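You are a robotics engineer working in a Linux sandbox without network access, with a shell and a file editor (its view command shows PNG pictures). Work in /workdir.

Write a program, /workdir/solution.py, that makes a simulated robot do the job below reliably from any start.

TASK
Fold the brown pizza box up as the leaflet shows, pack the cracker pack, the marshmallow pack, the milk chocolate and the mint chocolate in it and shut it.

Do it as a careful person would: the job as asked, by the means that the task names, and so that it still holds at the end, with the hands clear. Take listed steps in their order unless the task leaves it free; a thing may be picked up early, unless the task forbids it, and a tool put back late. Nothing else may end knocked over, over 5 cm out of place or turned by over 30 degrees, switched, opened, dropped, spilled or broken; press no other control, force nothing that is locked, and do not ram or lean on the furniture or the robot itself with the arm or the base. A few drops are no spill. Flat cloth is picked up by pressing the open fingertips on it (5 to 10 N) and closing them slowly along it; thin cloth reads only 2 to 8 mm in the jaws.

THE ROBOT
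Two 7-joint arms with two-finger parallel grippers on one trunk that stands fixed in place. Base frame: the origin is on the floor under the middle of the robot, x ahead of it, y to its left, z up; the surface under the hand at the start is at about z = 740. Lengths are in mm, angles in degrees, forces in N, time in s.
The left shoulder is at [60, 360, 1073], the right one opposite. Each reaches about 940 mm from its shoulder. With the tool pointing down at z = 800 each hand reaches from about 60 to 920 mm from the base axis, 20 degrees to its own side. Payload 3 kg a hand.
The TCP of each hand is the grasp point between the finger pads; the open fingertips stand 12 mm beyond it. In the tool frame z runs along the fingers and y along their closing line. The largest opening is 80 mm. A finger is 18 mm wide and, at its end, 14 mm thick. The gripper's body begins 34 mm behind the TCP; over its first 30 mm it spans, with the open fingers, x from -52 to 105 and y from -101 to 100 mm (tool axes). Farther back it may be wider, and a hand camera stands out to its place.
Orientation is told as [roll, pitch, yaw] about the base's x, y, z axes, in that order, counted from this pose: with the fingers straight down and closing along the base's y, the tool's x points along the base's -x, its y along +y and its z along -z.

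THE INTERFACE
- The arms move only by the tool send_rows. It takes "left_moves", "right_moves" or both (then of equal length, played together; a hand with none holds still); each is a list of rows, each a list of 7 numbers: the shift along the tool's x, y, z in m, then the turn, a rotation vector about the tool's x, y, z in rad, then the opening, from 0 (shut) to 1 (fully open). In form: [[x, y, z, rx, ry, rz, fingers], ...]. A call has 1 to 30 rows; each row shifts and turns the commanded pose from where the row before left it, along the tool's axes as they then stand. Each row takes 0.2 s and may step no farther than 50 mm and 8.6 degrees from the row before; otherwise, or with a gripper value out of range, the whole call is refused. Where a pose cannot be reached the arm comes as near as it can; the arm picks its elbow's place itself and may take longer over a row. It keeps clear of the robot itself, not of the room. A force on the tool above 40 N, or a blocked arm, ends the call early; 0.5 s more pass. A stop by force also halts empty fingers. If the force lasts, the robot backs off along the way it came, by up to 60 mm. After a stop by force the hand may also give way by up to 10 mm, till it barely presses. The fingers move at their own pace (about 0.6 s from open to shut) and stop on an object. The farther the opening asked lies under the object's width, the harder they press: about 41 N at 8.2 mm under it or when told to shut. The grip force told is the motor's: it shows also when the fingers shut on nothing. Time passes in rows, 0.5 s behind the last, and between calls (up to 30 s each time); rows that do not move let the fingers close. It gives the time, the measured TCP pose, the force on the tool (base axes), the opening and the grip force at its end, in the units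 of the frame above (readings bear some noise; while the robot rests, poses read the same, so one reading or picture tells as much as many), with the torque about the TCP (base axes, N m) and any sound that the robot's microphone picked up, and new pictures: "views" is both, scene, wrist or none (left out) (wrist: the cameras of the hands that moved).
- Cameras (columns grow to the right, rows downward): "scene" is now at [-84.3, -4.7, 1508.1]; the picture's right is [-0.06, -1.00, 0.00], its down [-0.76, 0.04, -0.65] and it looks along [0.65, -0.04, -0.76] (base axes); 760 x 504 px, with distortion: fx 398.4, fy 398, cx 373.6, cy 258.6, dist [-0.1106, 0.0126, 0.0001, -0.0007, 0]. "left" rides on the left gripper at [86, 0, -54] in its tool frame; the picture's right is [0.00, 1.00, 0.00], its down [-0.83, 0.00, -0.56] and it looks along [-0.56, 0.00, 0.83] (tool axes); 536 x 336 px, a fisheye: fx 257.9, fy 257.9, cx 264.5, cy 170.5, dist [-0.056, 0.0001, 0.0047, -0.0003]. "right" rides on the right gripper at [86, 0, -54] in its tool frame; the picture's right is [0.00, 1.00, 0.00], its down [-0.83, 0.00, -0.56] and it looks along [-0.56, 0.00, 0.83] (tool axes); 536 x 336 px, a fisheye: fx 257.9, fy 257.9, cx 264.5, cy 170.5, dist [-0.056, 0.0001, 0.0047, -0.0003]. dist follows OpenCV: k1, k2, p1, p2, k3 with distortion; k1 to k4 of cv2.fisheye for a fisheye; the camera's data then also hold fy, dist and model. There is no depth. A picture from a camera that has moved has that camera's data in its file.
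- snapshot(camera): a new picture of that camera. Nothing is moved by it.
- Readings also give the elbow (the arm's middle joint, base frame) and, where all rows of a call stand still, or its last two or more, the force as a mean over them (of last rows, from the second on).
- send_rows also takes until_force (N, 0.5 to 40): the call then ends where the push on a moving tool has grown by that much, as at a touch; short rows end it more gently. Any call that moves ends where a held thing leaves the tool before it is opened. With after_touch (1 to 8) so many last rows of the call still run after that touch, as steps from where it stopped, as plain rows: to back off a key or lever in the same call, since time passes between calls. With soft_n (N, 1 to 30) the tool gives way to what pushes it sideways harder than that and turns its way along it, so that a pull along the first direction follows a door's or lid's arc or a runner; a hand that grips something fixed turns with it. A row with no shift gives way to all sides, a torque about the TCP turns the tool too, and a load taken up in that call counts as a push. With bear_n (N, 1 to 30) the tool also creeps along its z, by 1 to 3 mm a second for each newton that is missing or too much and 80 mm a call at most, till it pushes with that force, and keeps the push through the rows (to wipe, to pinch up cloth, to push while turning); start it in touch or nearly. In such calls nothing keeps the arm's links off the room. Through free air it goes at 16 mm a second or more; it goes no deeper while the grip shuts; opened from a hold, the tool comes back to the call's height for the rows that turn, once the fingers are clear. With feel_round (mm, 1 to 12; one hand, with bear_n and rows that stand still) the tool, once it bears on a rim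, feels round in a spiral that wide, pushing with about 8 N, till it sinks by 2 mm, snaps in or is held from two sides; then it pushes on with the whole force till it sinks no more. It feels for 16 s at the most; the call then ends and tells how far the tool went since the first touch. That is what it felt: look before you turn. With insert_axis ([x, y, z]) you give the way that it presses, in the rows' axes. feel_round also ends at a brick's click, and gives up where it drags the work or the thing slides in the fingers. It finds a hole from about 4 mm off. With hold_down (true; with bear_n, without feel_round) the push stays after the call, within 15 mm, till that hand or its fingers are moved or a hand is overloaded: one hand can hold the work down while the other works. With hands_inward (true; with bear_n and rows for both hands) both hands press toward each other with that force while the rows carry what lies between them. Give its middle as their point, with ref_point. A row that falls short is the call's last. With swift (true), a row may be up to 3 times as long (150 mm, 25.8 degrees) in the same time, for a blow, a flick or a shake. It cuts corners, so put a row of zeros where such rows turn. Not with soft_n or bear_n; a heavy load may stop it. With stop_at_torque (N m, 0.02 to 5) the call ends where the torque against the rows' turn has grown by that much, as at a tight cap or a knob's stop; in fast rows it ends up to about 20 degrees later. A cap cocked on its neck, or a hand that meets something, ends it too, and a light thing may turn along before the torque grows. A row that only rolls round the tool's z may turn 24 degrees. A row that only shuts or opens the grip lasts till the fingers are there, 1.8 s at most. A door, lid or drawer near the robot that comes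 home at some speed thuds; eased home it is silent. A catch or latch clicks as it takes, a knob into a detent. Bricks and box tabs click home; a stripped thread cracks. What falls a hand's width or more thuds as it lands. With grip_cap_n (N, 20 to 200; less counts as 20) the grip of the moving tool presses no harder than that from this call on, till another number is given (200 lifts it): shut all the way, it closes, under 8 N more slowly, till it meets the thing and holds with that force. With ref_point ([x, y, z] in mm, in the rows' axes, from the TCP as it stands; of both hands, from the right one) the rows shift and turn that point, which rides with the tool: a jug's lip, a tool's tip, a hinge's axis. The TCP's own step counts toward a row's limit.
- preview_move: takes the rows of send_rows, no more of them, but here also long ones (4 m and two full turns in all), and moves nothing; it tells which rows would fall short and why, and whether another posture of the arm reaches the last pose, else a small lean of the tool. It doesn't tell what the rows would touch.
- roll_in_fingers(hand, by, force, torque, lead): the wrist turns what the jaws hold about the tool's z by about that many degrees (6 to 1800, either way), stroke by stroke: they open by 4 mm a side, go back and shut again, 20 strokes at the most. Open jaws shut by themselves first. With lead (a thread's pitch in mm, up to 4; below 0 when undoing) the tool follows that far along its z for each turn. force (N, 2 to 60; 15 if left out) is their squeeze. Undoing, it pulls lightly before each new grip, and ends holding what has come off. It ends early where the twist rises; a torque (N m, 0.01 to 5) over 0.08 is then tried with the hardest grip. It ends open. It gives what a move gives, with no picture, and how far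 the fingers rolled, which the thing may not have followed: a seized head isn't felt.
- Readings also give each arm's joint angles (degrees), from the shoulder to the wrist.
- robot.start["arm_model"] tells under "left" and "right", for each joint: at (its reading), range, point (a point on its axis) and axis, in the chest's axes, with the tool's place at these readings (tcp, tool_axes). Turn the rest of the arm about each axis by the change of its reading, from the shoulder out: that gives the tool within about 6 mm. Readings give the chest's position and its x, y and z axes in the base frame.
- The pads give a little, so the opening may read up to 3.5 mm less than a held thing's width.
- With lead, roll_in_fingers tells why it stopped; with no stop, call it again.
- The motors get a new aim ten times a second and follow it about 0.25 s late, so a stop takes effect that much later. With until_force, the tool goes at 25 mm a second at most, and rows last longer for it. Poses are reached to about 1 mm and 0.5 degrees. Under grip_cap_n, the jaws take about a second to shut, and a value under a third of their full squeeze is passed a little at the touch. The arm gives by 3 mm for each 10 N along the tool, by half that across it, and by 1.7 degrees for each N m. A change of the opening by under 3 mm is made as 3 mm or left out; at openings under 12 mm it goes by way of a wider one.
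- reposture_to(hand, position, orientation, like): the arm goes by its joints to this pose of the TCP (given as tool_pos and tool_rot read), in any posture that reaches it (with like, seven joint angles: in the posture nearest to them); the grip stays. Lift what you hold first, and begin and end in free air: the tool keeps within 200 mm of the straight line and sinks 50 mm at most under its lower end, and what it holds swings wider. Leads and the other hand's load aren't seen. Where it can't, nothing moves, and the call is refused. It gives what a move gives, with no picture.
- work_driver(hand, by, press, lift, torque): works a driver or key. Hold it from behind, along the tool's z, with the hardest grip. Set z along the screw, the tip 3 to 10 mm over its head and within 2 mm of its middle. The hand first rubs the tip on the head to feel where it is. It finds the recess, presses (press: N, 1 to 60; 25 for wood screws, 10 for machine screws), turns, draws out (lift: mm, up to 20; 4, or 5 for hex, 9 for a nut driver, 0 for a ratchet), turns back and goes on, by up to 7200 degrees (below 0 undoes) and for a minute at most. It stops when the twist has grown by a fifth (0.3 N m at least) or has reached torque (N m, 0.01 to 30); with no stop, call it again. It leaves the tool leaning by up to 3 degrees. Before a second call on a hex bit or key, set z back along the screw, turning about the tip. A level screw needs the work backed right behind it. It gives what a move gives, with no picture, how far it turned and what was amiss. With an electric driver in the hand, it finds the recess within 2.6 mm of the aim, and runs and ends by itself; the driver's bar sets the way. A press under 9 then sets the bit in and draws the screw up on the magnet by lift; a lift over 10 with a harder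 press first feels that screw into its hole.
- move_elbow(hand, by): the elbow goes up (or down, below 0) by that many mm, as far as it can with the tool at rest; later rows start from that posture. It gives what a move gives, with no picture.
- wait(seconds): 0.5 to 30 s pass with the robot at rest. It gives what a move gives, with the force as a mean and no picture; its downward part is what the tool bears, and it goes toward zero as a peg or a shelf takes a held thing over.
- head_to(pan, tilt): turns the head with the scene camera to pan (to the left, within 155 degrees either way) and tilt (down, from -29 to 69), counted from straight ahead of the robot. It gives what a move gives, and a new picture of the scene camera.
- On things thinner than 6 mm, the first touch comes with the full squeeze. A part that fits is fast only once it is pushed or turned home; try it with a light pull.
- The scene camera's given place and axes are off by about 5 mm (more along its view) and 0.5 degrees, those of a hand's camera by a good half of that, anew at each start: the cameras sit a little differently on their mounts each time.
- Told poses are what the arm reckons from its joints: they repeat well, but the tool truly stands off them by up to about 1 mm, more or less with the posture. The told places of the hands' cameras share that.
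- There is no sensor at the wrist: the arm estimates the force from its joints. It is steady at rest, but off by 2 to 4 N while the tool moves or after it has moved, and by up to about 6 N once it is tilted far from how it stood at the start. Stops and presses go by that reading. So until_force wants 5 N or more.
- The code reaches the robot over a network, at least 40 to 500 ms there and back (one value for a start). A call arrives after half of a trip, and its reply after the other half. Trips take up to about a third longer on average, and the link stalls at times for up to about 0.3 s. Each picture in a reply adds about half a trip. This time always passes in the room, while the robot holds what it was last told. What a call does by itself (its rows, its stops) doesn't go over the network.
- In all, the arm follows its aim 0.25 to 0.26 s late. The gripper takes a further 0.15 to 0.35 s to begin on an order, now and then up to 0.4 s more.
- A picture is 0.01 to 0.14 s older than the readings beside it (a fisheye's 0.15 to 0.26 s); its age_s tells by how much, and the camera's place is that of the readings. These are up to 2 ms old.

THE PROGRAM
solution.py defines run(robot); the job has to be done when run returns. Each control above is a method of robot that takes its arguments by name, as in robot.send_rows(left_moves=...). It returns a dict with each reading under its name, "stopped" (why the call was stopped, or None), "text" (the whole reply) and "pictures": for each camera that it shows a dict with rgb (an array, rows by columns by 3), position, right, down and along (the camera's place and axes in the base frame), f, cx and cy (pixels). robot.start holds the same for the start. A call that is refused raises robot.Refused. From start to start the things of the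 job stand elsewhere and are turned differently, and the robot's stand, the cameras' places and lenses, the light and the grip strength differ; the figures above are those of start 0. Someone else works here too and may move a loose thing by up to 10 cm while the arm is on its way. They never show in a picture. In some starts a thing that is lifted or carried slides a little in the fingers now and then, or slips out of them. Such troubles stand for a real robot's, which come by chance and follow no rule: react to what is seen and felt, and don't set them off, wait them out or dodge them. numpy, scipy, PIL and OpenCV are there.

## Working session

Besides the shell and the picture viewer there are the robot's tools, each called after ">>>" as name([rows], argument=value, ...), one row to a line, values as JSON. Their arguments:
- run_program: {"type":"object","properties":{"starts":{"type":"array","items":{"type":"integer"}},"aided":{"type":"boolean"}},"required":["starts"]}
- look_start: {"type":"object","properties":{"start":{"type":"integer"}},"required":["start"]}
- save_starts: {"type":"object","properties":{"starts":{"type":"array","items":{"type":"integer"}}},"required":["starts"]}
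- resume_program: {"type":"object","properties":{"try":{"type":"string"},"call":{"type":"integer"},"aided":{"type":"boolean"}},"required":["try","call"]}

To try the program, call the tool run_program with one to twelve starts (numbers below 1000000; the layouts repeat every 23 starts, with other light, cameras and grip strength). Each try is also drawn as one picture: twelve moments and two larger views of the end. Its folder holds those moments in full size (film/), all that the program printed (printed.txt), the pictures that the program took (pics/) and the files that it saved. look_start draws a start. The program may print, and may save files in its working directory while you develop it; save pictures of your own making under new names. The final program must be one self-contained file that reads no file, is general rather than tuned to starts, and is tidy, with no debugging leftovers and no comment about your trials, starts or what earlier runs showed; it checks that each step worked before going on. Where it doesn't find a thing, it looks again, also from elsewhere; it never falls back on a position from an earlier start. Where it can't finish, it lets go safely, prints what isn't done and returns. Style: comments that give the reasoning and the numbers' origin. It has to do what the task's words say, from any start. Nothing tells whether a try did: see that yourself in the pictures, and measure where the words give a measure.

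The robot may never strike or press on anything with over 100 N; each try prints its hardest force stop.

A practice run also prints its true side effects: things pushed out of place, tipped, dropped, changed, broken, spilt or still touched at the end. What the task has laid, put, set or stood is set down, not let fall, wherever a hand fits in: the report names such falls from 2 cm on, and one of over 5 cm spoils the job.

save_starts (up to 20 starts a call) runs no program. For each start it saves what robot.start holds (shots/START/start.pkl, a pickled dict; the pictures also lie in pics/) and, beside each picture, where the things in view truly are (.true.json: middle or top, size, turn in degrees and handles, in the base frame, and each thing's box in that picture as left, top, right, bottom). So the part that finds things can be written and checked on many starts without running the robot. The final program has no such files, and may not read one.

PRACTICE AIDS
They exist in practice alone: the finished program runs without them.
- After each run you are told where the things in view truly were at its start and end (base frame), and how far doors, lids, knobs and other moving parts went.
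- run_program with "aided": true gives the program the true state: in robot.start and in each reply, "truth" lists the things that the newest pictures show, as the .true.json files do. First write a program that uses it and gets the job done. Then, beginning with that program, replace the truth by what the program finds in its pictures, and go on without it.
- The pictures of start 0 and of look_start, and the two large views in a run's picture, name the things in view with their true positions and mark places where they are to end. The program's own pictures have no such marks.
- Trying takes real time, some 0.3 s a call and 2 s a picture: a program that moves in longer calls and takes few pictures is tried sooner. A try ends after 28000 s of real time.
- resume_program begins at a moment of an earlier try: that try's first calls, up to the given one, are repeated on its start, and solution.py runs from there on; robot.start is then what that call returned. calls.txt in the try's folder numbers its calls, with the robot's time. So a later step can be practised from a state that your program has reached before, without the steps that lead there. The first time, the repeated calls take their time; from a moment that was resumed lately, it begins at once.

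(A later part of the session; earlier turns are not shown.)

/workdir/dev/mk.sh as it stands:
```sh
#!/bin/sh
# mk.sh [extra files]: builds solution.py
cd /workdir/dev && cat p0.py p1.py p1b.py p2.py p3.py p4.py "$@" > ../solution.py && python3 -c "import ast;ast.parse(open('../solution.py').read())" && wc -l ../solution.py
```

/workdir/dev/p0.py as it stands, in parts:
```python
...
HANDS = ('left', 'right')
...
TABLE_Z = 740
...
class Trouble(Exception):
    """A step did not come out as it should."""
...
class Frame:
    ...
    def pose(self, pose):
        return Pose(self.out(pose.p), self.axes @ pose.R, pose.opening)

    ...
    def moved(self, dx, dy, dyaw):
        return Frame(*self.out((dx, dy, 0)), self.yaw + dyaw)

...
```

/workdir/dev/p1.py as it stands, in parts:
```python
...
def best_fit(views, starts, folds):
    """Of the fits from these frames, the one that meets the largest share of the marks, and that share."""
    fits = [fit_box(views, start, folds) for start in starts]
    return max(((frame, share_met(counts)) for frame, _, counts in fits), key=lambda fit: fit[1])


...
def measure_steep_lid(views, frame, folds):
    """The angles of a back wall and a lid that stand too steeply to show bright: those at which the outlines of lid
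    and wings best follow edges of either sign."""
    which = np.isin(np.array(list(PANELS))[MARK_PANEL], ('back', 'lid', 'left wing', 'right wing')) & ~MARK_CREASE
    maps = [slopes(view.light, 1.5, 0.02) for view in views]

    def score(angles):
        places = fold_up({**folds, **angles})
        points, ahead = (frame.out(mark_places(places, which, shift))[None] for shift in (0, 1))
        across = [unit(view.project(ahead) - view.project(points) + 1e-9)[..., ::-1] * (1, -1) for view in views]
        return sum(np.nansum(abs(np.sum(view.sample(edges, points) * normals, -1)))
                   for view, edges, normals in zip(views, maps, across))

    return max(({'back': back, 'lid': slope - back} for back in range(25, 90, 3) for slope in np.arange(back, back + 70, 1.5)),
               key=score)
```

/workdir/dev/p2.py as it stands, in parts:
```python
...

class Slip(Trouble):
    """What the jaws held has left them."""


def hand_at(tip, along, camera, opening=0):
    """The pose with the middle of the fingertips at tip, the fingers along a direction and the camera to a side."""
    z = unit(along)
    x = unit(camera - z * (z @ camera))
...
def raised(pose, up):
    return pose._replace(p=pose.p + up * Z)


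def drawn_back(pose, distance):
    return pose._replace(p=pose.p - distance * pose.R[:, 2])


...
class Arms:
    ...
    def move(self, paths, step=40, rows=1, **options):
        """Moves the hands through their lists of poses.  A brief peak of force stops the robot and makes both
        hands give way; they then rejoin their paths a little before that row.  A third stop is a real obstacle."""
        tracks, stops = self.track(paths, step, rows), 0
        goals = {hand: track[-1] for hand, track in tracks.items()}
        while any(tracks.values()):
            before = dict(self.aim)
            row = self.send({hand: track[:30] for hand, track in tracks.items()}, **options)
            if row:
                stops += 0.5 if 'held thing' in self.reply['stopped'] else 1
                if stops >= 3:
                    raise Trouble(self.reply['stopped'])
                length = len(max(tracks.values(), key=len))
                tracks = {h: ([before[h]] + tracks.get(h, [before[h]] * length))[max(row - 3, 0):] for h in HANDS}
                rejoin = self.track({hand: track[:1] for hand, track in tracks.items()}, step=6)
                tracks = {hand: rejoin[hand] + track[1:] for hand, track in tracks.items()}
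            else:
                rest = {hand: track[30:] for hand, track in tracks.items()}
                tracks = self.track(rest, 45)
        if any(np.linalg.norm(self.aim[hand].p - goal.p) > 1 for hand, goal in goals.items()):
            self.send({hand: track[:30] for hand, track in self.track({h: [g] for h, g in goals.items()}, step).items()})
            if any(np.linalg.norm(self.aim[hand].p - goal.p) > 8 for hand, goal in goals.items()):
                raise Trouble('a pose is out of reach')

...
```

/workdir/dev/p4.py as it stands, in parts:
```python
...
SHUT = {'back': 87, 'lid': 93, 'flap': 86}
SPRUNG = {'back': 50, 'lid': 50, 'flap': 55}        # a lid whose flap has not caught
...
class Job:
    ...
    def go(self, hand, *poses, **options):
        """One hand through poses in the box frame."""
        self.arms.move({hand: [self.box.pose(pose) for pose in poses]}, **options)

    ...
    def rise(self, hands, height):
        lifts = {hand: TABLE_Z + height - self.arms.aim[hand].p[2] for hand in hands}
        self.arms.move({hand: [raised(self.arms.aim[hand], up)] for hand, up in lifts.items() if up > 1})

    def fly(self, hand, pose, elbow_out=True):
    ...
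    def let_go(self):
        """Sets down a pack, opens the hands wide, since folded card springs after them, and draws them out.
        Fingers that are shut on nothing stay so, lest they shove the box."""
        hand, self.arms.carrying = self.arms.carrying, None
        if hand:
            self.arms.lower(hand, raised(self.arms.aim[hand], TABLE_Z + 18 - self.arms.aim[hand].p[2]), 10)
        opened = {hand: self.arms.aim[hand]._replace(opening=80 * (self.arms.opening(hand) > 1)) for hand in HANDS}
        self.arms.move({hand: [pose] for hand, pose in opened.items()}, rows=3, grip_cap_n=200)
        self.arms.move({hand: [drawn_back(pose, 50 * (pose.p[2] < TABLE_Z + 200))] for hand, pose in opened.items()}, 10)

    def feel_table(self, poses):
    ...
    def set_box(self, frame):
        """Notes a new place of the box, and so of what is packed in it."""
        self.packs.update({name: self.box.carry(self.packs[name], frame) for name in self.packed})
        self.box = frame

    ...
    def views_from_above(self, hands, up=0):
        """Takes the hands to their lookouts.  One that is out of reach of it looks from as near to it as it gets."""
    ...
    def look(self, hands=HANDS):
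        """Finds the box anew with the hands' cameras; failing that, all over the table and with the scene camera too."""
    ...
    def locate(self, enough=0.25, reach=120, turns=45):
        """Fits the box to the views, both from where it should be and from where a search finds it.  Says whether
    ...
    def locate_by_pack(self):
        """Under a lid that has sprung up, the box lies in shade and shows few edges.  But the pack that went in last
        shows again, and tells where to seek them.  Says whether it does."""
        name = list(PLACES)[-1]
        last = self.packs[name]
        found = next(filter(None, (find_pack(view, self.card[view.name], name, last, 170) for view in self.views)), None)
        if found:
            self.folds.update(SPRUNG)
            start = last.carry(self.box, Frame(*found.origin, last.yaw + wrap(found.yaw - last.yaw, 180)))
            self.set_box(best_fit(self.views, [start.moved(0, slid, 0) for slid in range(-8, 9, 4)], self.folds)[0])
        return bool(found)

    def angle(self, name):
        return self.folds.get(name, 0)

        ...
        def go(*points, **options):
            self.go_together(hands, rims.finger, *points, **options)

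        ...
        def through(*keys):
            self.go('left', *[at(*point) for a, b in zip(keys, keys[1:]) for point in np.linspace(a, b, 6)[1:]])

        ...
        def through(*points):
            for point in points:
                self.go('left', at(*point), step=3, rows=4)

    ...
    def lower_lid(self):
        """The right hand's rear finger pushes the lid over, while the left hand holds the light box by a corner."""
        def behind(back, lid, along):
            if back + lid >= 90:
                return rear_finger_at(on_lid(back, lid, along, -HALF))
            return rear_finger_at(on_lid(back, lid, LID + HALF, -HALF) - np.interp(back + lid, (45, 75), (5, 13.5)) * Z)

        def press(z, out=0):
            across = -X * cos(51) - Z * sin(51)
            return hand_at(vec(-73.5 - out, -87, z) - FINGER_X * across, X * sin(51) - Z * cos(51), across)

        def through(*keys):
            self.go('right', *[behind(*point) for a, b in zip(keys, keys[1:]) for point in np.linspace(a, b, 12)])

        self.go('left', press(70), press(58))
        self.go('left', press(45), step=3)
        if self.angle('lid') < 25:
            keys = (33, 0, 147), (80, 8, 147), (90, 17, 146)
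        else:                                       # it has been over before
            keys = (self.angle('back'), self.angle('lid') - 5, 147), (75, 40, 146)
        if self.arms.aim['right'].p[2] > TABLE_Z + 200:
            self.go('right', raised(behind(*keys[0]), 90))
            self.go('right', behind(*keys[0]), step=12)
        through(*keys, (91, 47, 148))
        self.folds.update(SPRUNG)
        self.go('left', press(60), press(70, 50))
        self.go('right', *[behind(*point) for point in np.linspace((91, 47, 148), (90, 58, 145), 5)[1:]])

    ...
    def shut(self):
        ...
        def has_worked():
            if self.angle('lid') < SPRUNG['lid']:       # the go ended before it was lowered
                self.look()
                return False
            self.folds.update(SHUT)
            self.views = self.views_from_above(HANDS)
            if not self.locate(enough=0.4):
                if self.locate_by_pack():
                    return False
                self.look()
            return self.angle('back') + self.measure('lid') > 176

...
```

```bash
cd /workdir && cp dev/p4.py dev/p4_059.py && python3 - <<'EOF'
import re
def sub(path, old, new):
    s = open(path).read()
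    assert s.count(old) == 1, (path, old, s.count(old))
    open(path, 'w').write(s.replace(old, new))

sub('dev/p4.py', """            self.set_box(best_fit(self.views, [start.moved(0, slid, 0) for slid in range(-8, 9, 4)], self.folds)[0])
""", """            self.set_box(best_fit(self.views, [start.moved(0, slid, 0) for slid in range(-8, 9, 4)], self.folds)[0])
            self.folds.update(measure_steep_lid(self.views, self.box, self.folds))
""")
sub('dev/p4.py', """        if self.angle('lid') < 25:
            keys = (33, 0, 147), (80, 8, 147), (90, 17, 146)
        else:                                       # it has been over before
            keys = (self.angle('back'), self.angle('lid') - 5, 147), (75, 40, 146)
        if self.arms.aim['right'].p[2] > TABLE_Z + 200:
            self.go('right', raised(behind(*keys[0]), 90))
            self.go('right', behind(*keys[0]), step=12)
        through(*keys, (91, 47, 148))
""", """        start, bent = (self.angle('back') - 2, self.angle('lid') - 5, 147), self.angle('lid') + 3
        if self.arms.aim['right'].p[2] > TABLE_Z + 200:         # it comes from a look, not from the flap
            self.go('right', raised(behind(*start), 90))
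            self.go('right', behind(*start), step=12)
        # The back wall's crease gives first, till the wall meets the ears; the lid keeps what bend it had.
        through(start, (80, bent, 147), (90, max(bent, 17), 146), (91, max(bent, 47), 148))
""")
sub('dev/p4.py', """            if self.angle('lid') < SPRUNG['lid']:       # the go ended before it was lowered
                self.look()
                return False
            self.folds.update(SHUT)
            self.views = self.views_from_above(HANDS)
            if not self.locate(enough=0.4):
""", """            self.rise(['right'], 250)               # clear of a lid that springs up
            if self.angle('lid') < 10:              # the go ended before the lid was bent
                self.look()
                return False
            self.folds.update(SHUT)
            self.views = self.views_from_above(HANDS)
            if not self.locate(enough=0.5):         # a sprung lid meets up to 0.4 of a shut one's marks
""")
sub('dev/p2.py', """class Slip(Trouble):
    \"\"\"What the jaws held has left them.\"\"\"
""", """class Slip(Trouble):
    \"\"\"What the jaws held has left them.\"\"\"


class OutOfReach(Trouble):
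    \"\"\"An arm came only as near to a pose as it could.\"\"\"
""")
sub('dev/p2.py', "raise Trouble('a pose is out of reach')", "raise OutOfReach('a pose is out of reach')")
sub('dev/p4.py', """        self.arms.move({hand: [raised(self.arms.aim[hand], up)] for hand, up in lifts.items() if up > 1})
""", """        with contextlib.suppress(OutOfReach):       # as near as it gets is high enough
            self.arms.move({hand: [raised(self.arms.aim[hand], up)] for hand, up in lifts.items() if up > 1})
""")
sub('dev/p4.py', """        self.arms.move({hand: [drawn_back(pose, 50 * (pose.p[2] < TABLE_Z + 200))] for hand, pose in opened.items()}, 10)
""", """        with contextlib.suppress(OutOfReach):
            self.arms.move({hand: [drawn_back(pose, 50 * (pose.p[2] < TABLE_Z + 200))] for hand, pose in opened.items()}, 10)
""")
sub('dev/p1.py', """               key=score)

def card_colour""", """               key=score)


def card_colour""")
EOF
cat dev/hook.py; cat dev/x4.py; grep -E "box \[|measured|->|!!|pack|choc" runs/059_start51/log.txt | sed -e 's/ est .*//' | tail -60
```

```text
# ===== development hooks (not part of the final program) =====
import pickle as _pk, time as _tm
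_log = open('log.txt', 'w')
def _w(*a, show=False):
    print(*a, file=_log, flush=True)
    if show: print(*a)
def _r(v, d=0): return np.round(np.array(v, float), d).tolist() if d else np.round(np.array(v, float)).astype(int).tolist()
_NM = {'front wall': 'front', 'wall top': 'top', 'inner wall': 'inner', 'back wall': 'back', 'lid flap': 'flap'}
_RANGE = [[-164.0, 164.0], [-99.0, 99.0], [-164.0, 164.0], [6.0, 174.0], [-164.0, 164.0], [-33.0, 179.0], [-209.0, 119.0]]
class _Spy:
    def __init__(s, robot):
        s.r, s.start, s.Refused, s.n, s.t, s.truth, s.pic = robot, robot.start, robot.Refused, 0, 0, {}, 0
    def __getattr__(s, name):
        def call(**k):
            s.n += 1
            try: r = getattr(s.r, name)(**k)
            except s.Refused as e:
                _w(s.n, name, 'REFUSED', str(e)[:200], show=True); raise
            s.t = r.get('time_s', s.t)
            for t in r.get('truth') or []:
                o = s.truth.get(t['name'])
                if o and t['name'] in (*PACKS, 'brown pizza box') and np.linalg.norm(vec(*t['centre']) - o['centre']) > 8: _w('      MOVED', t['name'], _r(o['centre']), _r(t['centre']), 'since', o['at'], 'tilt', t.get('tilt'))
                s.truth[t['name']] = dict(t, at=s.n)
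            if name == 'snapshot': _w(s.n, 'snapshot', k['camera']); return r
            what = ''.join(h[0].upper() + str(len(k[h + '_moves'])) for h in HANDS if h + '_moves' in k) or name + ' ' + k.get('hand', '')
            notes = [l for l in r['text'].split('\n') if 'heard' in l or 'out of reach' in l]
            j = _job[0]; loc = (lambda p: j.box.into(p)) if j and j.box else (lambda p: p); rot = (lambda f: f @ j.box.axes) if j and j.box else (lambda f: f)
            _w(s.n, f't{s.t:.0f}', what, *[f"| {_r(loc(vec(*r[h + '_tool_pos'])))} F{_r(rot(vec(*r[h + '_contact_force'])))} o{r[h + '_opening']:.1f}" for h in HANDS],
               *([_r(r[k['hand'] + '_joint angles'])] if 'hand' in k else []), (r['stopped'] or '')[:75], *[l[-90:] for l in notes],
               *[f'LIM{h[0]}{i + 1}={q:.0f}' for h in HANDS for i, (q, (lo, hi)) in enumerate(zip(r[h + '_joint angles'], _RANGE)) if min(q - lo, hi - q) < 8])
            if name == 'send_rows' and set(_stack) & set(_TRACE):
                for cam in _TRACE[(set(_stack) & set(_TRACE)).pop()].split():
                    s.n += 1
                    for t in s.r.snapshot(camera=cam).get('truth') or []: s.truth[t['name']] = dict(t, at=s.n)
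                b = s.truth.get('brown pizza box')
                _w('        true', {''.join(w[0] for w in k.split()): v for k, v in _true_state(s)[1].items()}, b and (_r(loc(vec(*b['centre']))), b.get('tilt')))
            if (r['stopped'] and 'until_force' not in k) or any('reach' in l for l in notes): print(s.n, _stack[-1:], (r['stopped'] or '')[:60], *[l[-75:] for l in notes])
            return r
        return call
_job, _stack, _looks, _TRACE = [None], [], [], {}
def _true_state(spy):
    T = {k: t for k, t in spy.truth.items() if t['at'] >= spy.n - 1}
    ang = {k[16:]: round(t['now']) for k, t in T.items() if k.startswith('brown pizza box ') and 'now' in t and abs(t['now']) > 2}
    return T, ang
def _wrap(name):
    f = getattr(Job, name)
    def g(self, *a, **k):
        _job[0] = self; _stack.append(name); spy = self.robot; c0 = _tm.process_time()
        _w('  ' * len(_stack) + '>>', name, *[x for x in a if isinstance(x, (str, dict)) and len(str(x)) < 40])
        try: return f(self, *a, **k)
        except Exception as e:
            _w('   !!', name, repr(e)[:150])
            if not isinstance(e, Trouble) and len(_stack) == 1: import traceback; _w(traceback.format_exc()[-900:], show=True)
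            raise
        finally:
            _stack.pop()
            if name in ('locate', 'survey', 'locate_by_pack'):
                T, ang = _true_state(spy); b = T.get('brown pizza box') or spy.truth.get('brown pizza box')
                e = b and self.box and _r([*self.box.into(vec(*b['centre']))[:2], wrap(b['yaw'] - self.box.yaw)], 1)
                _w(spy.n, f't{spy.t:.0f}', _stack[:1], 'box', self.box and _r([*self.box.origin[:2], self.box.yaw]), 'err', e, 'share', sorted(set(_shares))[::-1][:3], 'true', ang, 'est', {k: round(v) for k, v in self.folds.items()})
                _shares.clear()
                _looks.append(dict(n=spy.n, step=list(_stack), box=self.box and (*self.box.origin, self.box.yaw), folds=dict(self.folds), mounts=dict(self.mounts), card=self.card, truth=T,
                                   table=self.table and (*self.table.origin, self.table.yaw), packs={k: (*f.origin, f.yaw) for k, f in self.packs.items()},
                                   pics=[(v.name, v.picture) for v in self.views]))
                _pk.dump(_looks, open('looks.pkl', 'wb'))
            if name == 'measure': _w('      ->', a[0], round(self.angle(a[0])))
            if name in ('see_packs', 'find_packs'):
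                for p, fr in self.packs.items():
                    t = spy.truth.get(p)
                    if t and t['at'] == spy.n: _w('      ', p, _r([*fr.origin[:2], fr.yaw]), 'err', _r([*fr.into(vec(*t['centre']))[:2], wrap(t['yaw'] - fr.yaw, 180)], 1), 'z', t['centre'][2])
            if not _stack: print(name, spy.n, f't{spy.t:.0f}', end='; ')
    setattr(Job, name, g)
for _n, _f in list(vars(Job).items()):
    if callable(_f) and _n not in '__init__ go go_together rise fly view blocks_beside blocks_now blocks_later grasp_for lies_handy spot_for check_pinch work_room stand_aside insist angle views_from_above supports held_frame end_overhangs set_box'.split(): _wrap(_n)
_shares, _sm, _mf = [], share_met, measure_fold
def share_met(*a):
    v = _sm(*a); _shares.append(round(float(v), 2)); return v
def measure_fold(*a):
    r = _mf(*a); _w('      measured', a[3], r[0], 'q', round(float(r[1]), 2)); return r
_run = run
def run(robot):
    _run(_Spy(robot))
# practice: the first tuck is given up, so that the lid springs open
_tuck, _tucks = Job.tuck_flap, []
def _fail_once(self):
    _tucks.append(1)
    if len(_tucks) == 1:
        self.go('left', backstop(-170, 110, 110), backstop(-60, 110, 90), backstop(-25, 100, 32))
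        self.go('left', backstop(-25, 75, 32), step=4)
        raise Trouble('practice')
    _tuck(self)
Job.tuck_flap = _fail_once
      >> lay_in milk chocolate
      MOVED milk chocolate [567, 111, 748] [567, 111, 812] since 370 tilt 0
      MOVED milk chocolate [567, 111, 812] [494, -70, 812] since 371 tilt 0
      MOVED milk chocolate [494, -70, 812] [494, -70, 774] since 372 tilt 0
      >> see_packs left
       cracker pack [495, -76, -89] err [-5.6, 0.8, -0.6] z 754.0
       marshmallow pack [427, -72, 180] err [3.8, -2.3, 0.5] z 755.0
       milk chocolate [492, -70, -90] err [0.0, 1.6, -0.2] z 773.0
       mint chocolate [722, 221, 108] err [0.2, 4.7, -0.0] z 748.0
    >> lies_packed milk chocolate
380 t762 ['pack'] box [450, -72, -90] err [-1.1, 0.3, -0.3] share [0.7] true {'right back ear': 84, 'right side': 89, 'left back ear': 86, 'left lid wing': 89, 'left side': 89, 'inner wall': 91, 'wall top': 88, 'front wall': 89, 'left front ear': 90}
    >> move_pack mint chocolate
      >> pick mint chocolate
        >> see_packs left
       cracker pack [495, -76, -89] err [-5.5, 1.0, -0.7] z 754.0
       marshmallow pack [427, -72, 180] err [3.7, -2.3, 0.4] z 755.0
       milk chocolate [492, -70, -90] err [0.0, 1.6, -0.2] z 773.0
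       mint chocolate [715, 220, 108] err [-0.1, -1.8, -0.0] z 748.0
      >> lay_in mint chocolate
      MOVED mint chocolate [715, 220, 748] [714, 220, 812] since 386 tilt 0
      MOVED mint chocolate [714, 220, 812] [422, -72, 812] since 387 tilt 0
      MOVED mint chocolate [422, -72, 812] [422, -72, 776] since 388 tilt 0
      >> see_packs left
       cracker pack [495, -76, -89] err [-5.5, 1.0, -0.7] z 754.0
       marshmallow pack [427, -72, 180] err [3.7, -2.3, 0.4] z 755.0
       milk chocolate [492, -70, -90] err [0.0, 1.6, -0.2] z 773.0
       mint chocolate [426, -75, -180] err [3.5, -2.8, -0.3] z 775.0
    >> lies_packed mint chocolate
396 t794 ['pack'] box [450, -72, -90] err [-1.5, 0.1, -0.2] share [0.57, 0.5] true {'right back ear': 84, 'right side': 89, 'left back ear': 86, 'left lid wing': 89, 'left side': 89, 'inner wall': 91, 'wall top': 88, 'front wall': 89, 'left front ear': 90}
401 t802 ['shut'] box [450, -73, -90] err [-1.6, -0.3, -0.3] share [0.61] true {'right back ear': 84, 'right side': 89, 'left back ear': 86, 'left side': 89, 'right front ear': 90, 'inner wall': 91, 'wall top': 88, 'front wall': 89, 'left front ear': 90}
      MOVED brown pizza box [450, -71, 741] [441, -72, 741] since 422 tilt 0
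      MOVED cracker pack [496, -69, 754] [487, -69, 754] since 422 tilt 0
      MOVED marshmallow pack [423, -70, 755] [414, -72, 755] since 422 tilt 0
      MOVED milk chocolate [495, -69, 773] [486, -69, 773] since 422 tilt 0
      MOVED mint chocolate [423, -71, 775] [414, -73, 775] since 422 tilt 0
      MOVED brown pizza box [440, -72, 741] [445, -92, 741] since 426 tilt 0
      MOVED cracker pack [487, -69, 754] [492, -88, 754] since 426 tilt 0
      MOVED marshmallow pack [413, -72, 755] [418, -91, 755] since 426 tilt 0
      MOVED milk chocolate [486, -69, 773] [491, -88, 773] since 426 tilt 0
      MOVED mint chocolate [413, -73, 775] [419, -93, 775] since 426 tilt 0
431 t863 ['shut'] box [450, -73, -90] err [19.4, -5.4, 1.7] share [0.29, 0.22] true {'right back ear': 86, 'right lid wing': 90, 'lid': 28, 'right side': 89, 'left back ear': 87, 'left lid wing': 88, 'lid flap': 49, 'left side': 89, 'right front ear': 90, 'wall top': 87}
    >> locate_by_pack
431 t863 ['shut'] box [446, -93, -87] err [-1.1, -1.4, -1.0] share [0.48, 0.44, 0.32] true {'right back ear': 86, 'right lid wing': 90, 'lid': 28, 'right side': 89, 'left back ear': 87, 'left lid wing': 88, 'lid flap': 49, 'left side': 89, 'right front ear': 90, 'wall top': 87}
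      MOVED brown pizza box [445, -92, 741] [436, -120, 741] since 438 tilt 0
      MOVED cracker pack [492, -88, 754] [482, -130, 754] since 438 tilt 0
      MOVED marshmallow pack [418, -92, 755] [411, -111, 755] since 438 tilt 0
      MOVED milk chocolate [491, -88, 773] [481, -130, 773] since 438 tilt 0
      MOVED mint chocolate [419, -94, 775] [411, -113, 775] since 438 tilt 0
453 t913 ['shut'] box [446, -93, -87] err [28.3, -12.9, -20.0] share [0.25, 0.12] true {'right back ear': 86, 'back wall': 45, 'right lid wing': 90, 'lid': 30, 'right side': 89, 'left back ear': 87, 'left lid wing': 89, 'lid flap': 49, 'left side': 89, 'left front ear': 90}
    >> locate_by_pack
453 t913 ['shut'] box [436, -124, -107] err [-1.7, -1.7, 0.3] share [0.39, 0.18, 0.07] true {'right back ear': 86, 'back wall': 45, 'right lid wing': 90, 'lid': 30, 'right side': 89, 'left back ear': 87, 'left lid wing': 89, 'lid flap': 49, 'left side': 89, 'left front ear': 90}
      MOVED brown pizza box [435, -122, 741] [416, -144, 741] since 460 tilt 0
      MOVED cracker pack [481, -133, 754] [457, -168, 754] since 460 tilt 0
      MOVED marshmallow pack [410, -113, 755] [396, -127, 755] since 460 tilt 0
      MOVED milk chocolate [480, -133, 773] [456, -167, 773] since 460 tilt 0
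      MOVED mint chocolate [410, -115, 775] [395, -129, 775] since 460 tilt 0
475 t964 ['shut'] box [436, -124, -107] err [26.2, -14.0, -20.7] share [0.15, 0.09] true {'right back ear': 86, 'back wall': 45, 'right lid wing': 90, 'lid': 29, 'right side': 89, 'left back ear': 87, 'left lid wing': 89, 'lid flap': 48, 'left side': 89, 'left front ear': 90}
    >> locate_by_pack
475 t964 ['shut'] box [415, -147, -127] err [-2.0, -1.1, -0.7] share [0.32, 0.31, 0.25] true {'right back ear': 86, 'back wall': 45, 'right lid wing': 90, 'lid': 29, 'right side': 89, 'left back ear': 87, 'left lid wing': 89, 'lid flap': 48, 'left side': 89, 'left front ear': 90}
   !! shut Trouble('it did not work in 3 goes')Traceback (most recent call last):
  File "<stdin>", line 58, in <module>
  File "<stdin>", line 4, in sub
AssertionError: ('dev/p1.py', '               key=score)\n\ndef card_colour', 0)
```

```bash
cd /workdir && tail -c 400 dev/p1.py | cat -A | tail -5; head -c 200 dev/p1b.py | cat -A | head -5; grep -nE "move_pack|lay_aside|lay_in|pick|MOVED milk|milk chocolate \[|lies_packed|!!" runs/059_start51/log.txt | sed -n '/move_pack milk/,$p' | tail -75 | cut -c1-150
```

```text
        return sum(np.nansum(abs(np.sum(view.sample(edges, points) * normals, -1)))$
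                   for view, edges, normals in zip(views, maps, across))$
$
    return max(({'back': back, 'lid': slope - back} for back in range(25, 90, 3) for slope in np.arange(back, back + 70, 1.5)),$
               key=score)$
$
def card_colour(view, frame):$
    """The card's log colour in this camera, which takes out its colour cast."""$
    logs = view.sample(view.logs, grid(frame, np.arange(-70, 71, 5), np.arange(-120, 28025:      >> move_pack milk chocolate
26:        >> pick milk chocolate
34:       milk chocolate [652, 97, 12] err [-3.5, 1.8, -0.8] z 748.0
39:        >> lay_aside milk chocolate
41:      MOVED milk chocolate [648, 97, 753] [633, 141, 754] since 21 tilt 0
52:       milk chocolate [638, 141, 12] err [-3.7, 1.4, -0.8] z 748.0
54:      >> move_pack marshmallow pack
55:        >> pick marshmallow pack
63:       milk chocolate [638, 141, 12] err [-3.7, 1.4, -0.8] z 748.0
68:        >> lay_aside marshmallow pack
81:       milk chocolate [632, 140, 12] err [2.3, 1.4, -0.8] z 748.0
83:      >> move_pack cracker pack
84:        >> pick cracker pack
93:       milk chocolate [632, 140, 12] err [2.3, 1.4, -0.8] z 748.0
98:        >> lay_aside cracker pack
113:       milk chocolate [632, 140, 12] err [2.3, 1.4, -0.8] z 748.0
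121:       milk chocolate [632, 140, 12] err [2.3, 1.4, -0.8] z 748.0
123:      >> move_pack milk chocolate
124:        >> pick milk chocolate
131:       milk chocolate [639, 141, 12] err [-4.3, 1.9, -0.8] z 748.0
136:        >> lay_aside milk chocolate
138:      MOVED milk chocolate [634, 141, 754] [584, 143, 754] since 69 tilt 0
149:       milk chocolate [587, 141, -18] err [-4.1, 0.9, 0.2] z 748.0
451:    >> move_pack cracker pack
452:      >> pick cracker pack
460:       milk chocolate [587, 141, -18] err [-4.1, 0.9, 0.2] z 748.0
465:      >> lay_in cracker pack
479:       milk chocolate [587, 141, -18] err [-4.1, 0.9, 0.2] z 748.0
481:    >> lies_packed cracker pack
489:    >> move_pack marshmallow pack
490:      >> pick marshmallow pack
497:       milk chocolate [587, 141, -18] err [-4.1, 0.9, 0.2] z 748.0
502:      >> lay_in marshmallow pack
516:       milk chocolate [587, 141, -18] err [-4.1, 0.9, 0.2] z 748.0
518:    >> lies_packed marshmallow pack
526:    >> move_pack milk chocolate
527:      >> pick milk chocolate
534:       milk chocolate [586, 141, -17] err [-3.2, 1.5, -0.7] z 748.0
536:      MOVED milk chocolate [583, 143, 748] [535, 113, 748] since 319 tilt 0
538:      MOVED milk chocolate [535, 113, 748] [506, 95, 748] since 320 tilt 0
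549:       milk chocolate [508, 93, -18] err [-2.9, 1.3, 0.4] z 748.0
558:       milk chocolate [509, 92, -18] err [-3.6, 1.9, 0.4] z 748.0
563:      >> lay_aside milk chocolate
565:      MOVED milk chocolate [505, 94, 753] [552, 112, 753] since 335 tilt 0
576:       milk chocolate [555, 108, -29] err [-4.0, 1.8, -1.0] z 748.0
578:    >> lies_packed milk chocolate
586:    >> move_pack milk chocolate
587:      >> pick milk chocolate
594:       milk chocolate [554, 108, -29] err [-4.0, 2.3, -1.0] z 748.0
599:      >> lay_aside milk chocolate
601:      MOVED milk chocolate [551, 111, 754] [568, 112, 754] since 353 tilt 0
612:       milk chocolate [570, 109, -29] err [-3.5, 1.3, -0.0] z 748.0
614:    >> lies_packed milk chocolate
622:    >> move_pack milk chocolate
623:      >> pick milk chocolate
630:       milk chocolate [570, 110, -29] err [-2.5, 0.8, -0.0] z 748.0
635:      >> lay_in milk chocolate
636:      MOVED milk chocolate [567, 111, 748] [567, 111, 812] since 370 tilt 0
638:      MOVED milk chocolate [567, 111, 812] [494, -70, 812] since 371 tilt 0
640:      MOVED milk chocolate [494, -70, 812] [494, -70, 774] since 372 tilt 0
649:       milk chocolate [492, -70, -90] err [0.0, 1.6, -0.2] z 773.0
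651:    >> lies_packed milk chocolate
658:    >> move_pack mint chocolate
659:      >> pick mint chocolate
666:       milk chocolate [492, -70, -90] err [0.0, 1.6, -0.2] z 773.0
671:      >> lay_in mint chocolate
685:       milk chocolate [492, -70, -90] err [0.0, 1.6, -0.2] z 773.0
687:    >> lies_packed mint chocolate
731:      MOVED milk chocolate [495, -69, 773] [486, -69, 773] since 422 tilt 0
741:      MOVED milk chocolate [486, -69, 773] [491, -88, 773] since 426 tilt 0
764:      MOVED milk chocolate [491, -88, 773] [481, -130, 773] since 438 tilt 0
797:      MOVED milk chocolate [480, -133, 773] [456, -167, 773] since 460 tilt 0
818:   !! shut Trouble('it did not work in 3 goes')
```

```bash
cd /workdir && sed -i '1i\\' dev/p1b.py && head -4 dev/p1b.py | cat -A | cut -c1-60 && dev/mk.sh hook.py x4.py && python3 dev/dryjob.py 0 2>&1 | tail -5
```

```text
$
$
def card_colour(view, frame):$
    """The card's log colour in this camera, which takes out
1874 ../solution.py
0 t719 mar/l0>(604,174) min/l0>(692,238) cra/l1>(812,222) [turn_ears g15 e0 23l4] [turn_ears g15 e0 17r4] [clamp g157 e0 2l6] [raise_back g73 e0 2l6] [>lower_lid g172 e0 2l6] [lower_lid g73 e4 0l6]
```

>>> run_program(starts=[38,62,51,57], aided=true)

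```text
start 38: the program ran to its end; ended at 725 s after 386 calls; force stops 0; side effects: none; picture: runs/060_start38/film.png
truly, at the start (base frame, mm): brown pizza box middle [518.0, -94.0, 741.0], turned -110.0 degrees; cracker pack middle [852.0, 61.0, 751.0], turned 169.0 degrees; brown pizza box inside top [520.0, -95.0, 743.0], turned -110.0 degrees; marshmallow pack middle [705.0, 227.0, 752.0], turned -7.0 degrees; milk chocolate middle [610.0, 123.0, 748.0], turned -18.0 degrees; mint chocolate middle [694.0, 71.0, 748.0], turned 69.0 degrees; brown pizza box right side middle [483.0, -191.0, 741.0], turned to 0.0 degrees (shut 90.0, open 0.0); brown pizza box right back ear middle [584.0, -228.0, 741.0], turned to 0.0 degrees (shut 90.0, open 0.0); brown pizza box back wall middle [620.0, -131.0, 741.0], turned to -0.0 degrees (shut 90.0, open 0.0); brown pizza box right front ear middle [379.0, -154.0, 741.0], turned to -0.0 degrees (shut 90.0, open 0.0); brown pizza box front wall middle [416.0, -57.0, 741.0], turned to -0.0 degrees (shut 90.0, open 0.0); brown pizza box left side middle [553.0, 3.0, 741.0], turned to 0.0 degrees (shut 90.0, open 0.0); brown pizza box wall top middle [391.0, -48.0, 741.0], turned to -0.0 degrees (shut 90.0, open 0.0); brown pizza box left back ear middle [654.0, -35.0, 741.0], turned to 0.0 degrees (shut 90.0, open 0.0); brown pizza box right lid wing middle [688.0, -255.0, 741.0], turned to 0.0 degrees (shut 90.0, open 0.0); brown pizza box lid middle [717.0, -167.0, 741.0], turned to 0.0 degrees (shut 90.0, open 0.0)
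truly, at the end (base frame, mm): brown pizza box inside top [427.0, -80.0, 743.0], turned -86.0 degrees; brown pizza box right lid wing middle [434.0, -154.0, 771.0], turned to 88.9 degrees (shut 90.0, open 0.0); brown pizza box right side middle [430.0, -159.0, 766.0], turned to 89.2 degrees (shut 90.0, open 0.0); brown pizza box lid middle [432.0, -80.0, 789.0], turned to 92.8 degrees (shut 90.0, open 0.0); brown pizza box wall top middle [344.0, -85.0, 790.0], turned to 86.3 degrees (shut 90.0, open 0.0); brown pizza box back wall middle [510.0, -75.0, 766.0], turned to 87.4 degrees (shut 90.0, open 0.0); brown pizza box lid flap middle [353.0, -85.0, 770.0], turned to 86.8 degrees (shut 90.0, open 0.0); brown pizza box inner wall middle [348.0, -85.0, 766.0], turned to 92.9 degrees (shut 90.0, open 0.0); brown pizza box front wall middle [341.0, -86.0, 766.0], turned to 89.4 degrees (shut 90.0, open 0.0)
truly, parts that move: brown pizza box right side turns from 90 (shut) to 0 (open) degrees: 0 at the start, -0.1 to 140.7 on the way, 89.2 at the end; brown pizza box right back ear turns from 90 (shut) to 0 (open) degrees: 0 at the start, -9.7 to 148.3 on the way, 89.5 at the end; brown pizza box back wall turns from 90 (shut) to 0 (open) degrees: -0 at the start, -1.1 to 90.5 on the way, 87.4 at the end; brown pizza box right front ear turns from 90 (shut) to 0 (open) degrees: -0 at the start, -9.4 to 147.5 on the way, 89.6 at the end; brown pizza box front wall turns from 90 (shut) to 0 (open) degrees: -0 at the start, -0 to 91.2 on the way, 89.4 at the end; brown pizza box left side turns from 90 (shut) to 0 (open) degrees: 0 at the start, 0 to 140.5 on the way, 89.2 at the end; brown pizza box wall top turns from 90 (shut) to 0 (open) degrees: -0 at the start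, -0 to 98.7 on the way, 86.3 at the end; brown pizza box left back ear turns from 90 (shut) to 0 (open) degrees: 0 at the start, -9.2 to 148.1 on the way, 89.5 at the end
survey 13 t19; set_out 64 t100; fold_sides 97 t178; fold_ears 131 t246; 163 ['roll_in'] stopped in row 3 (left hand): the held thing left the tool; 
fold_front 183 t346; fold_wings 219 t415; fold_flap 255 t478; pack 322 t598; Letting go, since practice.
shut 382 t713; The box is folded, packed and shut.
let_go 384 t717;

start 62: the program ran to its end; ended at 807 s after 401 calls; force stops 1, the hardest at 40 N; side effects: none; picture: runs/060_start62/film.png
truly, at the start (base frame, mm): brown pizza box middle [544.0, -37.0, 741.0], turned -138.0 degrees; cracker pack middle [735.0, 48.0, 751.0], turned -152.0 degrees; brown pizza box inside top [545.0, -38.0, 743.0], turned -138.0 degrees; marshmallow pack middle [882.0, 154.0, 752.0], turned 81.0 degrees; milk chocolate middle [528.0, 164.0, 748.0], turned 49.0 degrees; mint chocolate middle [675.0, 189.0, 748.0], turned 170.0 degrees; brown pizza box lid middle [687.0, -193.0, 741.0], turned to 0.0 degrees (shut 90.0, open 0.0); brown pizza box back wall middle [617.0, -117.0, 741.0], turned to -0.0 degrees (shut 90.0, open 0.0); brown pizza box left lid wing middle [758.0, -133.0, 741.0], turned to 0.0 degrees (shut 90.0, open 0.0); brown pizza box right lid wing middle [620.0, -258.0, 741.0], turned to 0.0 degrees (shut 90.0, open 0.0); brown pizza box left back ear middle [693.0, -47.0, 741.0], turned to 0.0 degrees (shut 90.0, open 0.0); brown pizza box right back ear middle [541.0, -186.0, 741.0], turned to 0.0 degrees (shut 90.0, open 0.0); brown pizza box lid flap middle [753.0, -266.0, 741.0], turned to 0.0 degrees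 (shut 90.0, open 0.0); brown pizza box left side middle [620.0, 32.0, 741.0], turned to 0.0 degrees (shut 90.0, open 0.0); brown pizza box right side middle [468.0, -107.0, 741.0], turned to 0.0 degrees (shut 90.0, open 0.0); brown pizza box left front ear middle [546.0, 113.0, 741.0], turned to -0.0 degrees (shut 90.0, open 0.0)
truly, at the end (base frame, mm): brown pizza box middle [432.0, -76.0, 741.0], turned -86.0 degrees; brown pizza box inside top [434.0, -76.0, 743.0], turned -86.0 degrees; brown pizza box right lid wing middle [441.0, -151.0, 771.0], turned to 88.2 degrees (shut 90.0, open 0.0); brown pizza box right side middle [437.0, -156.0, 766.0], turned to 89.2 degrees (shut 90.0, open 0.0); brown pizza box lid middle [439.0, -76.0, 790.0], turned to 92.6 degrees (shut 90.0, open 0.0); brown pizza box wall top middle [351.0, -82.0, 790.0], turned to 87.8 degrees (shut 90.0, open 0.0); brown pizza box back wall middle [517.0, -71.0, 766.0], turned to 87.3 degrees (shut 90.0, open 0.0); brown pizza box lid flap middle [360.0, -81.0, 770.0], turned to 87.0 degrees (shut 90.0, open 0.0); brown pizza box inner wall middle [355.0, -81.0, 766.0], turned to 91.4 degrees (shut 90.0, open 0.0); brown pizza box front wall middle [348.0, -82.0, 766.0], turned to 89.4 degrees (shut 90.0, open 0.0)
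truly, parts that move: brown pizza box lid turns from 90 (shut) to 0 (open) degrees: 0 at the start, -0.9 to 92.6 on the way, 92.6 at the end; brown pizza box back wall turns from 90 (shut) to 0 (open) degrees: -0 at the start, -1.1 to 90.5 on the way, 87.3 at the end; brown pizza box left lid wing turns from 90 (shut) to 0 (open) degrees: 0 at the start, 0 to 155.3 on the way, 88.6 at the end; brown pizza box right lid wing turns from 90 (shut) to 0 (open) degrees: 0 at the start, 0 to 154 on the way, 88.2 at the end; brown pizza box left back ear turns from 90 (shut) to 0 (open) degrees: 0 at the start, -8.5 to 148.3 on the way, 89.4 at the end; brown pizza box right back ear turns from 90 (shut) to 0 (open) degrees: 0 at the start, -7.1 to 148.1 on the way, 89.4 at the end; brown pizza box lid flap turns from 90 (shut) to 0 (open) degrees: 0 at the start, 0 to 102 on the way, 87 at the end; brown pizza box left side turns from 90 (shut) to 0 (open) degrees: 0 at the start, 0 to 140.2 on the way, 89.2 at the end
survey 13 t20; set_out 85 t153; 88 ['feel_table'] stopped in row 9 (left hand): the force on the tool passed i
fold_sides 118 t236; fold_ears 152 t306; 184 ['roll_in'] stopped in row 4 (left hand): the held thing left the tool; 
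fold_front 197 t398; fold_wings 233 t471; fold_flap 270 t541; pack 337 t670; Letting go, since practice.
shut 397 t796; The box is folded, packed and shut.
let_go 399 t800;

start 51: the program ran to its end; ended at 850 s after 410 calls; force stops 0; side effects: none; picture: runs/060_start51/film.png
truly, at the start (base frame, mm): brown pizza box middle [541.0, -104.0, 741.0], turned -148.0 degrees; cracker pack middle [870.0, -77.0, 751.0], turned 175.0 degrees; brown pizza box inside top [542.0, -106.0, 743.0], turned -148.0 degrees; marshmallow pack middle [750.0, 28.0, 752.0], turned 122.0 degrees; milk chocolate middle [648.0, 98.0, 748.0], turned 11.0 degrees; mint chocolate middle [717.0, 220.0, 748.0], turned -72.0 degrees; brown pizza box left front ear middle [570.0, 43.0, 741.0], turned to -0.0 degrees (shut 90.0, open 0.0); brown pizza box inner wall middle [455.0, 34.0, 741.0], turned to 0.0 degrees (shut 90.0, open 0.0); brown pizza box right back ear middle [510.0, -250.0, 741.0], turned to 0.0 degrees (shut 90.0, open 0.0); brown pizza box wall top middle [469.0, 11.0, 741.0], turned to -0.0 degrees (shut 90.0, open 0.0); brown pizza box back wall middle [598.0, -196.0, 741.0], turned to -0.0 degrees (shut 90.0, open 0.0); brown pizza box right lid wing middle [575.0, -336.0, 741.0], turned to 0.0 degrees (shut 90.0, open 0.0); brown pizza box front wall middle [484.0, -12.0, 741.0], turned to -0.0 degrees (shut 90.0, open 0.0); brown pizza box lid middle [652.0, -284.0, 741.0], turned to 0.0 degrees (shut 90.0, open 0.0); brown pizza box right side middle [453.0, -159.0, 741.0], turned to -0.0 degrees (shut 90.0, open 0.0); brown pizza box left side middle [628.0, -50.0, 741.0], turned to -0.0 degrees (shut 90.0, open 0.0)
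truly, at the end (base frame, mm): brown pizza box inside top [435.0, -71.0, 743.0], turned -86.0 degrees; brown pizza box right lid wing middle [443.0, -145.0, 771.0], turned to 89.9 degrees (shut 90.0, open 0.0); brown pizza box right side middle [439.0, -150.0, 766.0], turned to 89.2 degrees (shut 90.0, open 0.0); brown pizza box lid middle [441.0, -71.0, 789.0], turned to 92.6 degrees (shut 90.0, open 0.0); brown pizza box wall top middle [353.0, -77.0, 790.0], turned to 86.7 degrees (shut 90.0, open 0.0); brown pizza box lid flap middle [361.0, -76.0, 770.0], turned to 86.9 degrees (shut 90.0, open 0.0); brown pizza box back wall middle [519.0, -65.0, 766.0], turned to 87.3 degrees (shut 90.0, open 0.0); brown pizza box inner wall middle [357.0, -77.0, 766.0], turned to 92.5 degrees (shut 90.0, open 0.0); brown pizza box front wall middle [350.0, -77.0, 766.0], turned to 89.4 degrees (shut 90.0, open 0.0)
truly, parts that move: brown pizza box left front ear turns from 90 (shut) to 0 (open) degrees: -0 at the start, -7.4 to 147.1 on the way, 89.6 at the end; brown pizza box inner wall turns from 90 (shut) to 0 (open) degrees: 0 at the start, -0.1 to 107.6 on the way, 92.5 at the end; brown pizza box right back ear turns from 90 (shut) to 0 (open) degrees: 0 at the start, -8.2 to 147.6 on the way, 89.4 at the end; brown pizza box wall top turns from 90 (shut) to 0 (open) degrees: -0 at the start, -0 to 98.9 on the way, 86.7 at the end; brown pizza box back wall turns from 90 (shut) to 0 (open) degrees: -0 at the start, -1.2 to 90.5 on the way, 87.3 at the end; brown pizza box right lid wing turns from 90 (shut) to 0 (open) degrees: 0 at the start, 0 to 157.3 on the way, 89.9 at the end; brown pizza box front wall turns from 90 (shut) to 0 (open) degrees: -0 at the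 start, -0 to 91.1 on the way, 89.4 at the end; brown pizza box lid turns from 90 (shut) to 0 (open) degrees: 0 at the start, -1 to 92.6 on the way, 92.6 at the end
survey 13 t20; set_out 97 t181; fold_sides 128 t262; fold_ears 162 t335; 194 ['roll_in'] stopped in row 4 (left hand): the held thing left the tool; 
fold_front 207 t429; fold_wings 243 t504; fold_flap 279 t577; pack 346 t712; Letting go, since practice.
shut 406 t838; The box is folded, packed and shut.
let_go 408 t842;

start 57: the program ran to its end; ended at 1009 s after 431 calls; force stops 0; side effects: none; picture: runs/060_start57/film.png
truly, at the start (base frame, mm): brown pizza box middle [598.0, -233.0, 741.0], turned -173.0 degrees; cracker pack middle [876.0, -17.0, 751.0], turned -52.0 degrees; brown pizza box inside top [598.0, -234.0, 743.0], turned -173.0 degrees; marshmallow pack middle [692.0, 80.0, 752.0], turned 121.0 degrees; milk chocolate middle [865.0, -150.0, 748.0], turned -175.0 degrees; mint chocolate middle [776.0, -96.0, 748.0], turned 95.0 degrees; brown pizza box right side middle [496.0, -246.0, 741.0], turned to 0.0 degrees (shut 90.0, open 0.0); brown pizza box right back ear middle [510.0, -353.0, 741.0], turned to 0.0 degrees (shut 90.0, open 0.0); brown pizza box right front ear middle [482.0, -137.0, 741.0], turned to -0.0 degrees (shut 90.0, open 0.0); brown pizza box back wall middle [612.0, -340.0, 741.0], turned to -0.0 degrees (shut 90.0, open 0.0); brown pizza box right lid wing middle [534.0, -457.0, 741.0], turned to 0.0 degrees (shut 90.0, open 0.0); brown pizza box front wall middle [584.0, -125.0, 741.0], turned to -0.0 degrees (shut 90.0, open 0.0); brown pizza box inner wall middle [577.0, -71.0, 741.0], turned to -0.0 degrees (shut 90.0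, open 0.0); brown pizza box wall top middle [580.0, -98.0, 741.0], turned to -0.0 degrees (shut 90.0, open 0.0); brown pizza box lid middle [625.0, -442.0, 741.0], turned to -0.0 degrees (shut 90.0, open 0.0); brown pizza box left side middle [700.0, -219.0, 741.0], turned to -0.0 degrees (shut 90.0, open 0.0)
truly, at the end (base frame, mm): brown pizza box inside top [469.0, -172.0, 743.0], turned -87.0 degrees; brown pizza box right lid wing middle [474.0, -247.0, 770.0], turned to 88.7 degrees (shut 90.0, open 0.0); brown pizza box right side middle [470.0, -251.0, 766.0], turned to 89.3 degrees (shut 90.0, open 0.0); brown pizza box lid middle [474.0, -172.0, 789.0], turned to 93.1 degrees (shut 90.0, open 0.0); brown pizza box wall top middle [386.0, -176.0, 790.0], turned to 85.8 degrees (shut 90.0, open 0.0); brown pizza box lid flap middle [394.0, -175.0, 769.0], turned to 86.6 degrees (shut 90.0, open 0.0); brown pizza box inner wall middle [390.0, -175.0, 766.0], turned to 93.3 degrees (shut 90.0, open 0.0); brown pizza box front wall middle [383.0, -176.0, 766.0], turned to 89.4 degrees (shut 90.0, open 0.0); brown pizza box back wall middle [552.0, -168.0, 766.0], turned to 87.4 degrees (shut 90.0, open 0.0); brown pizza box left lid wing middle [468.0, -97.0, 770.0], turned to 88.5 degrees (shut 90.0, open 0.0); brown pizza box left side middle [463.0, -93.0, 766.0], turned to 89.3 degrees (shut 90.0, open 0.0)
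truly, parts that move: brown pizza box right side turns from 90 (shut) to 0 (open) degrees: 0 at the start, -3.7 to 140.3 on the way, 89.3 at the end; brown pizza box right back ear turns from 90 (shut) to 0 (open) degrees: 0 at the start, -8.7 to 148 on the way, 89.5 at the end; brown pizza box right front ear turns from 90 (shut) to 0 (open) degrees: -0 at the start, -12 to 147.1 on the way, 89.6 at the end; brown pizza box back wall turns from 90 (shut) to 0 (open) degrees: -0 at the start, -1.1 to 90.5 on the way, 87.4 at the end; brown pizza box right lid wing turns from 90 (shut) to 0 (open) degrees: 0 at the start, 0 to 153.6 on the way, 88.7 at the end; brown pizza box front wall turns from 90 (shut) to 0 (open) degrees: -0 at the start, -0.1 to 91.1 on the way, 89.4 at the end; brown pizza box inner wall turns from 90 (shut) to 0 (open) degrees: -0 at the start, -0 to 110.9 on the way, 93.3 at the end; brown pizza box wall top turns from 90 (shut) to 0 (open) degrees: -0 at the start, -0 to 98.1 on the way, 85.8 at the end
survey 13 t24; Letting go, since the blank slipped from the fingertips.
set_out 115 t245; fold_sides 147 t336; fold_ears 181 t419; 213 ['roll_in'] stopped in row 4 (left hand): the held thing left the tool; 
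fold_front 226 t527; fold_wings 262 t615; fold_flap 300 t700; pack 367 t849; Letting go, since practice.
shut 427 t995; The box is folded, packed and shut.
let_go 429 t1001;
```

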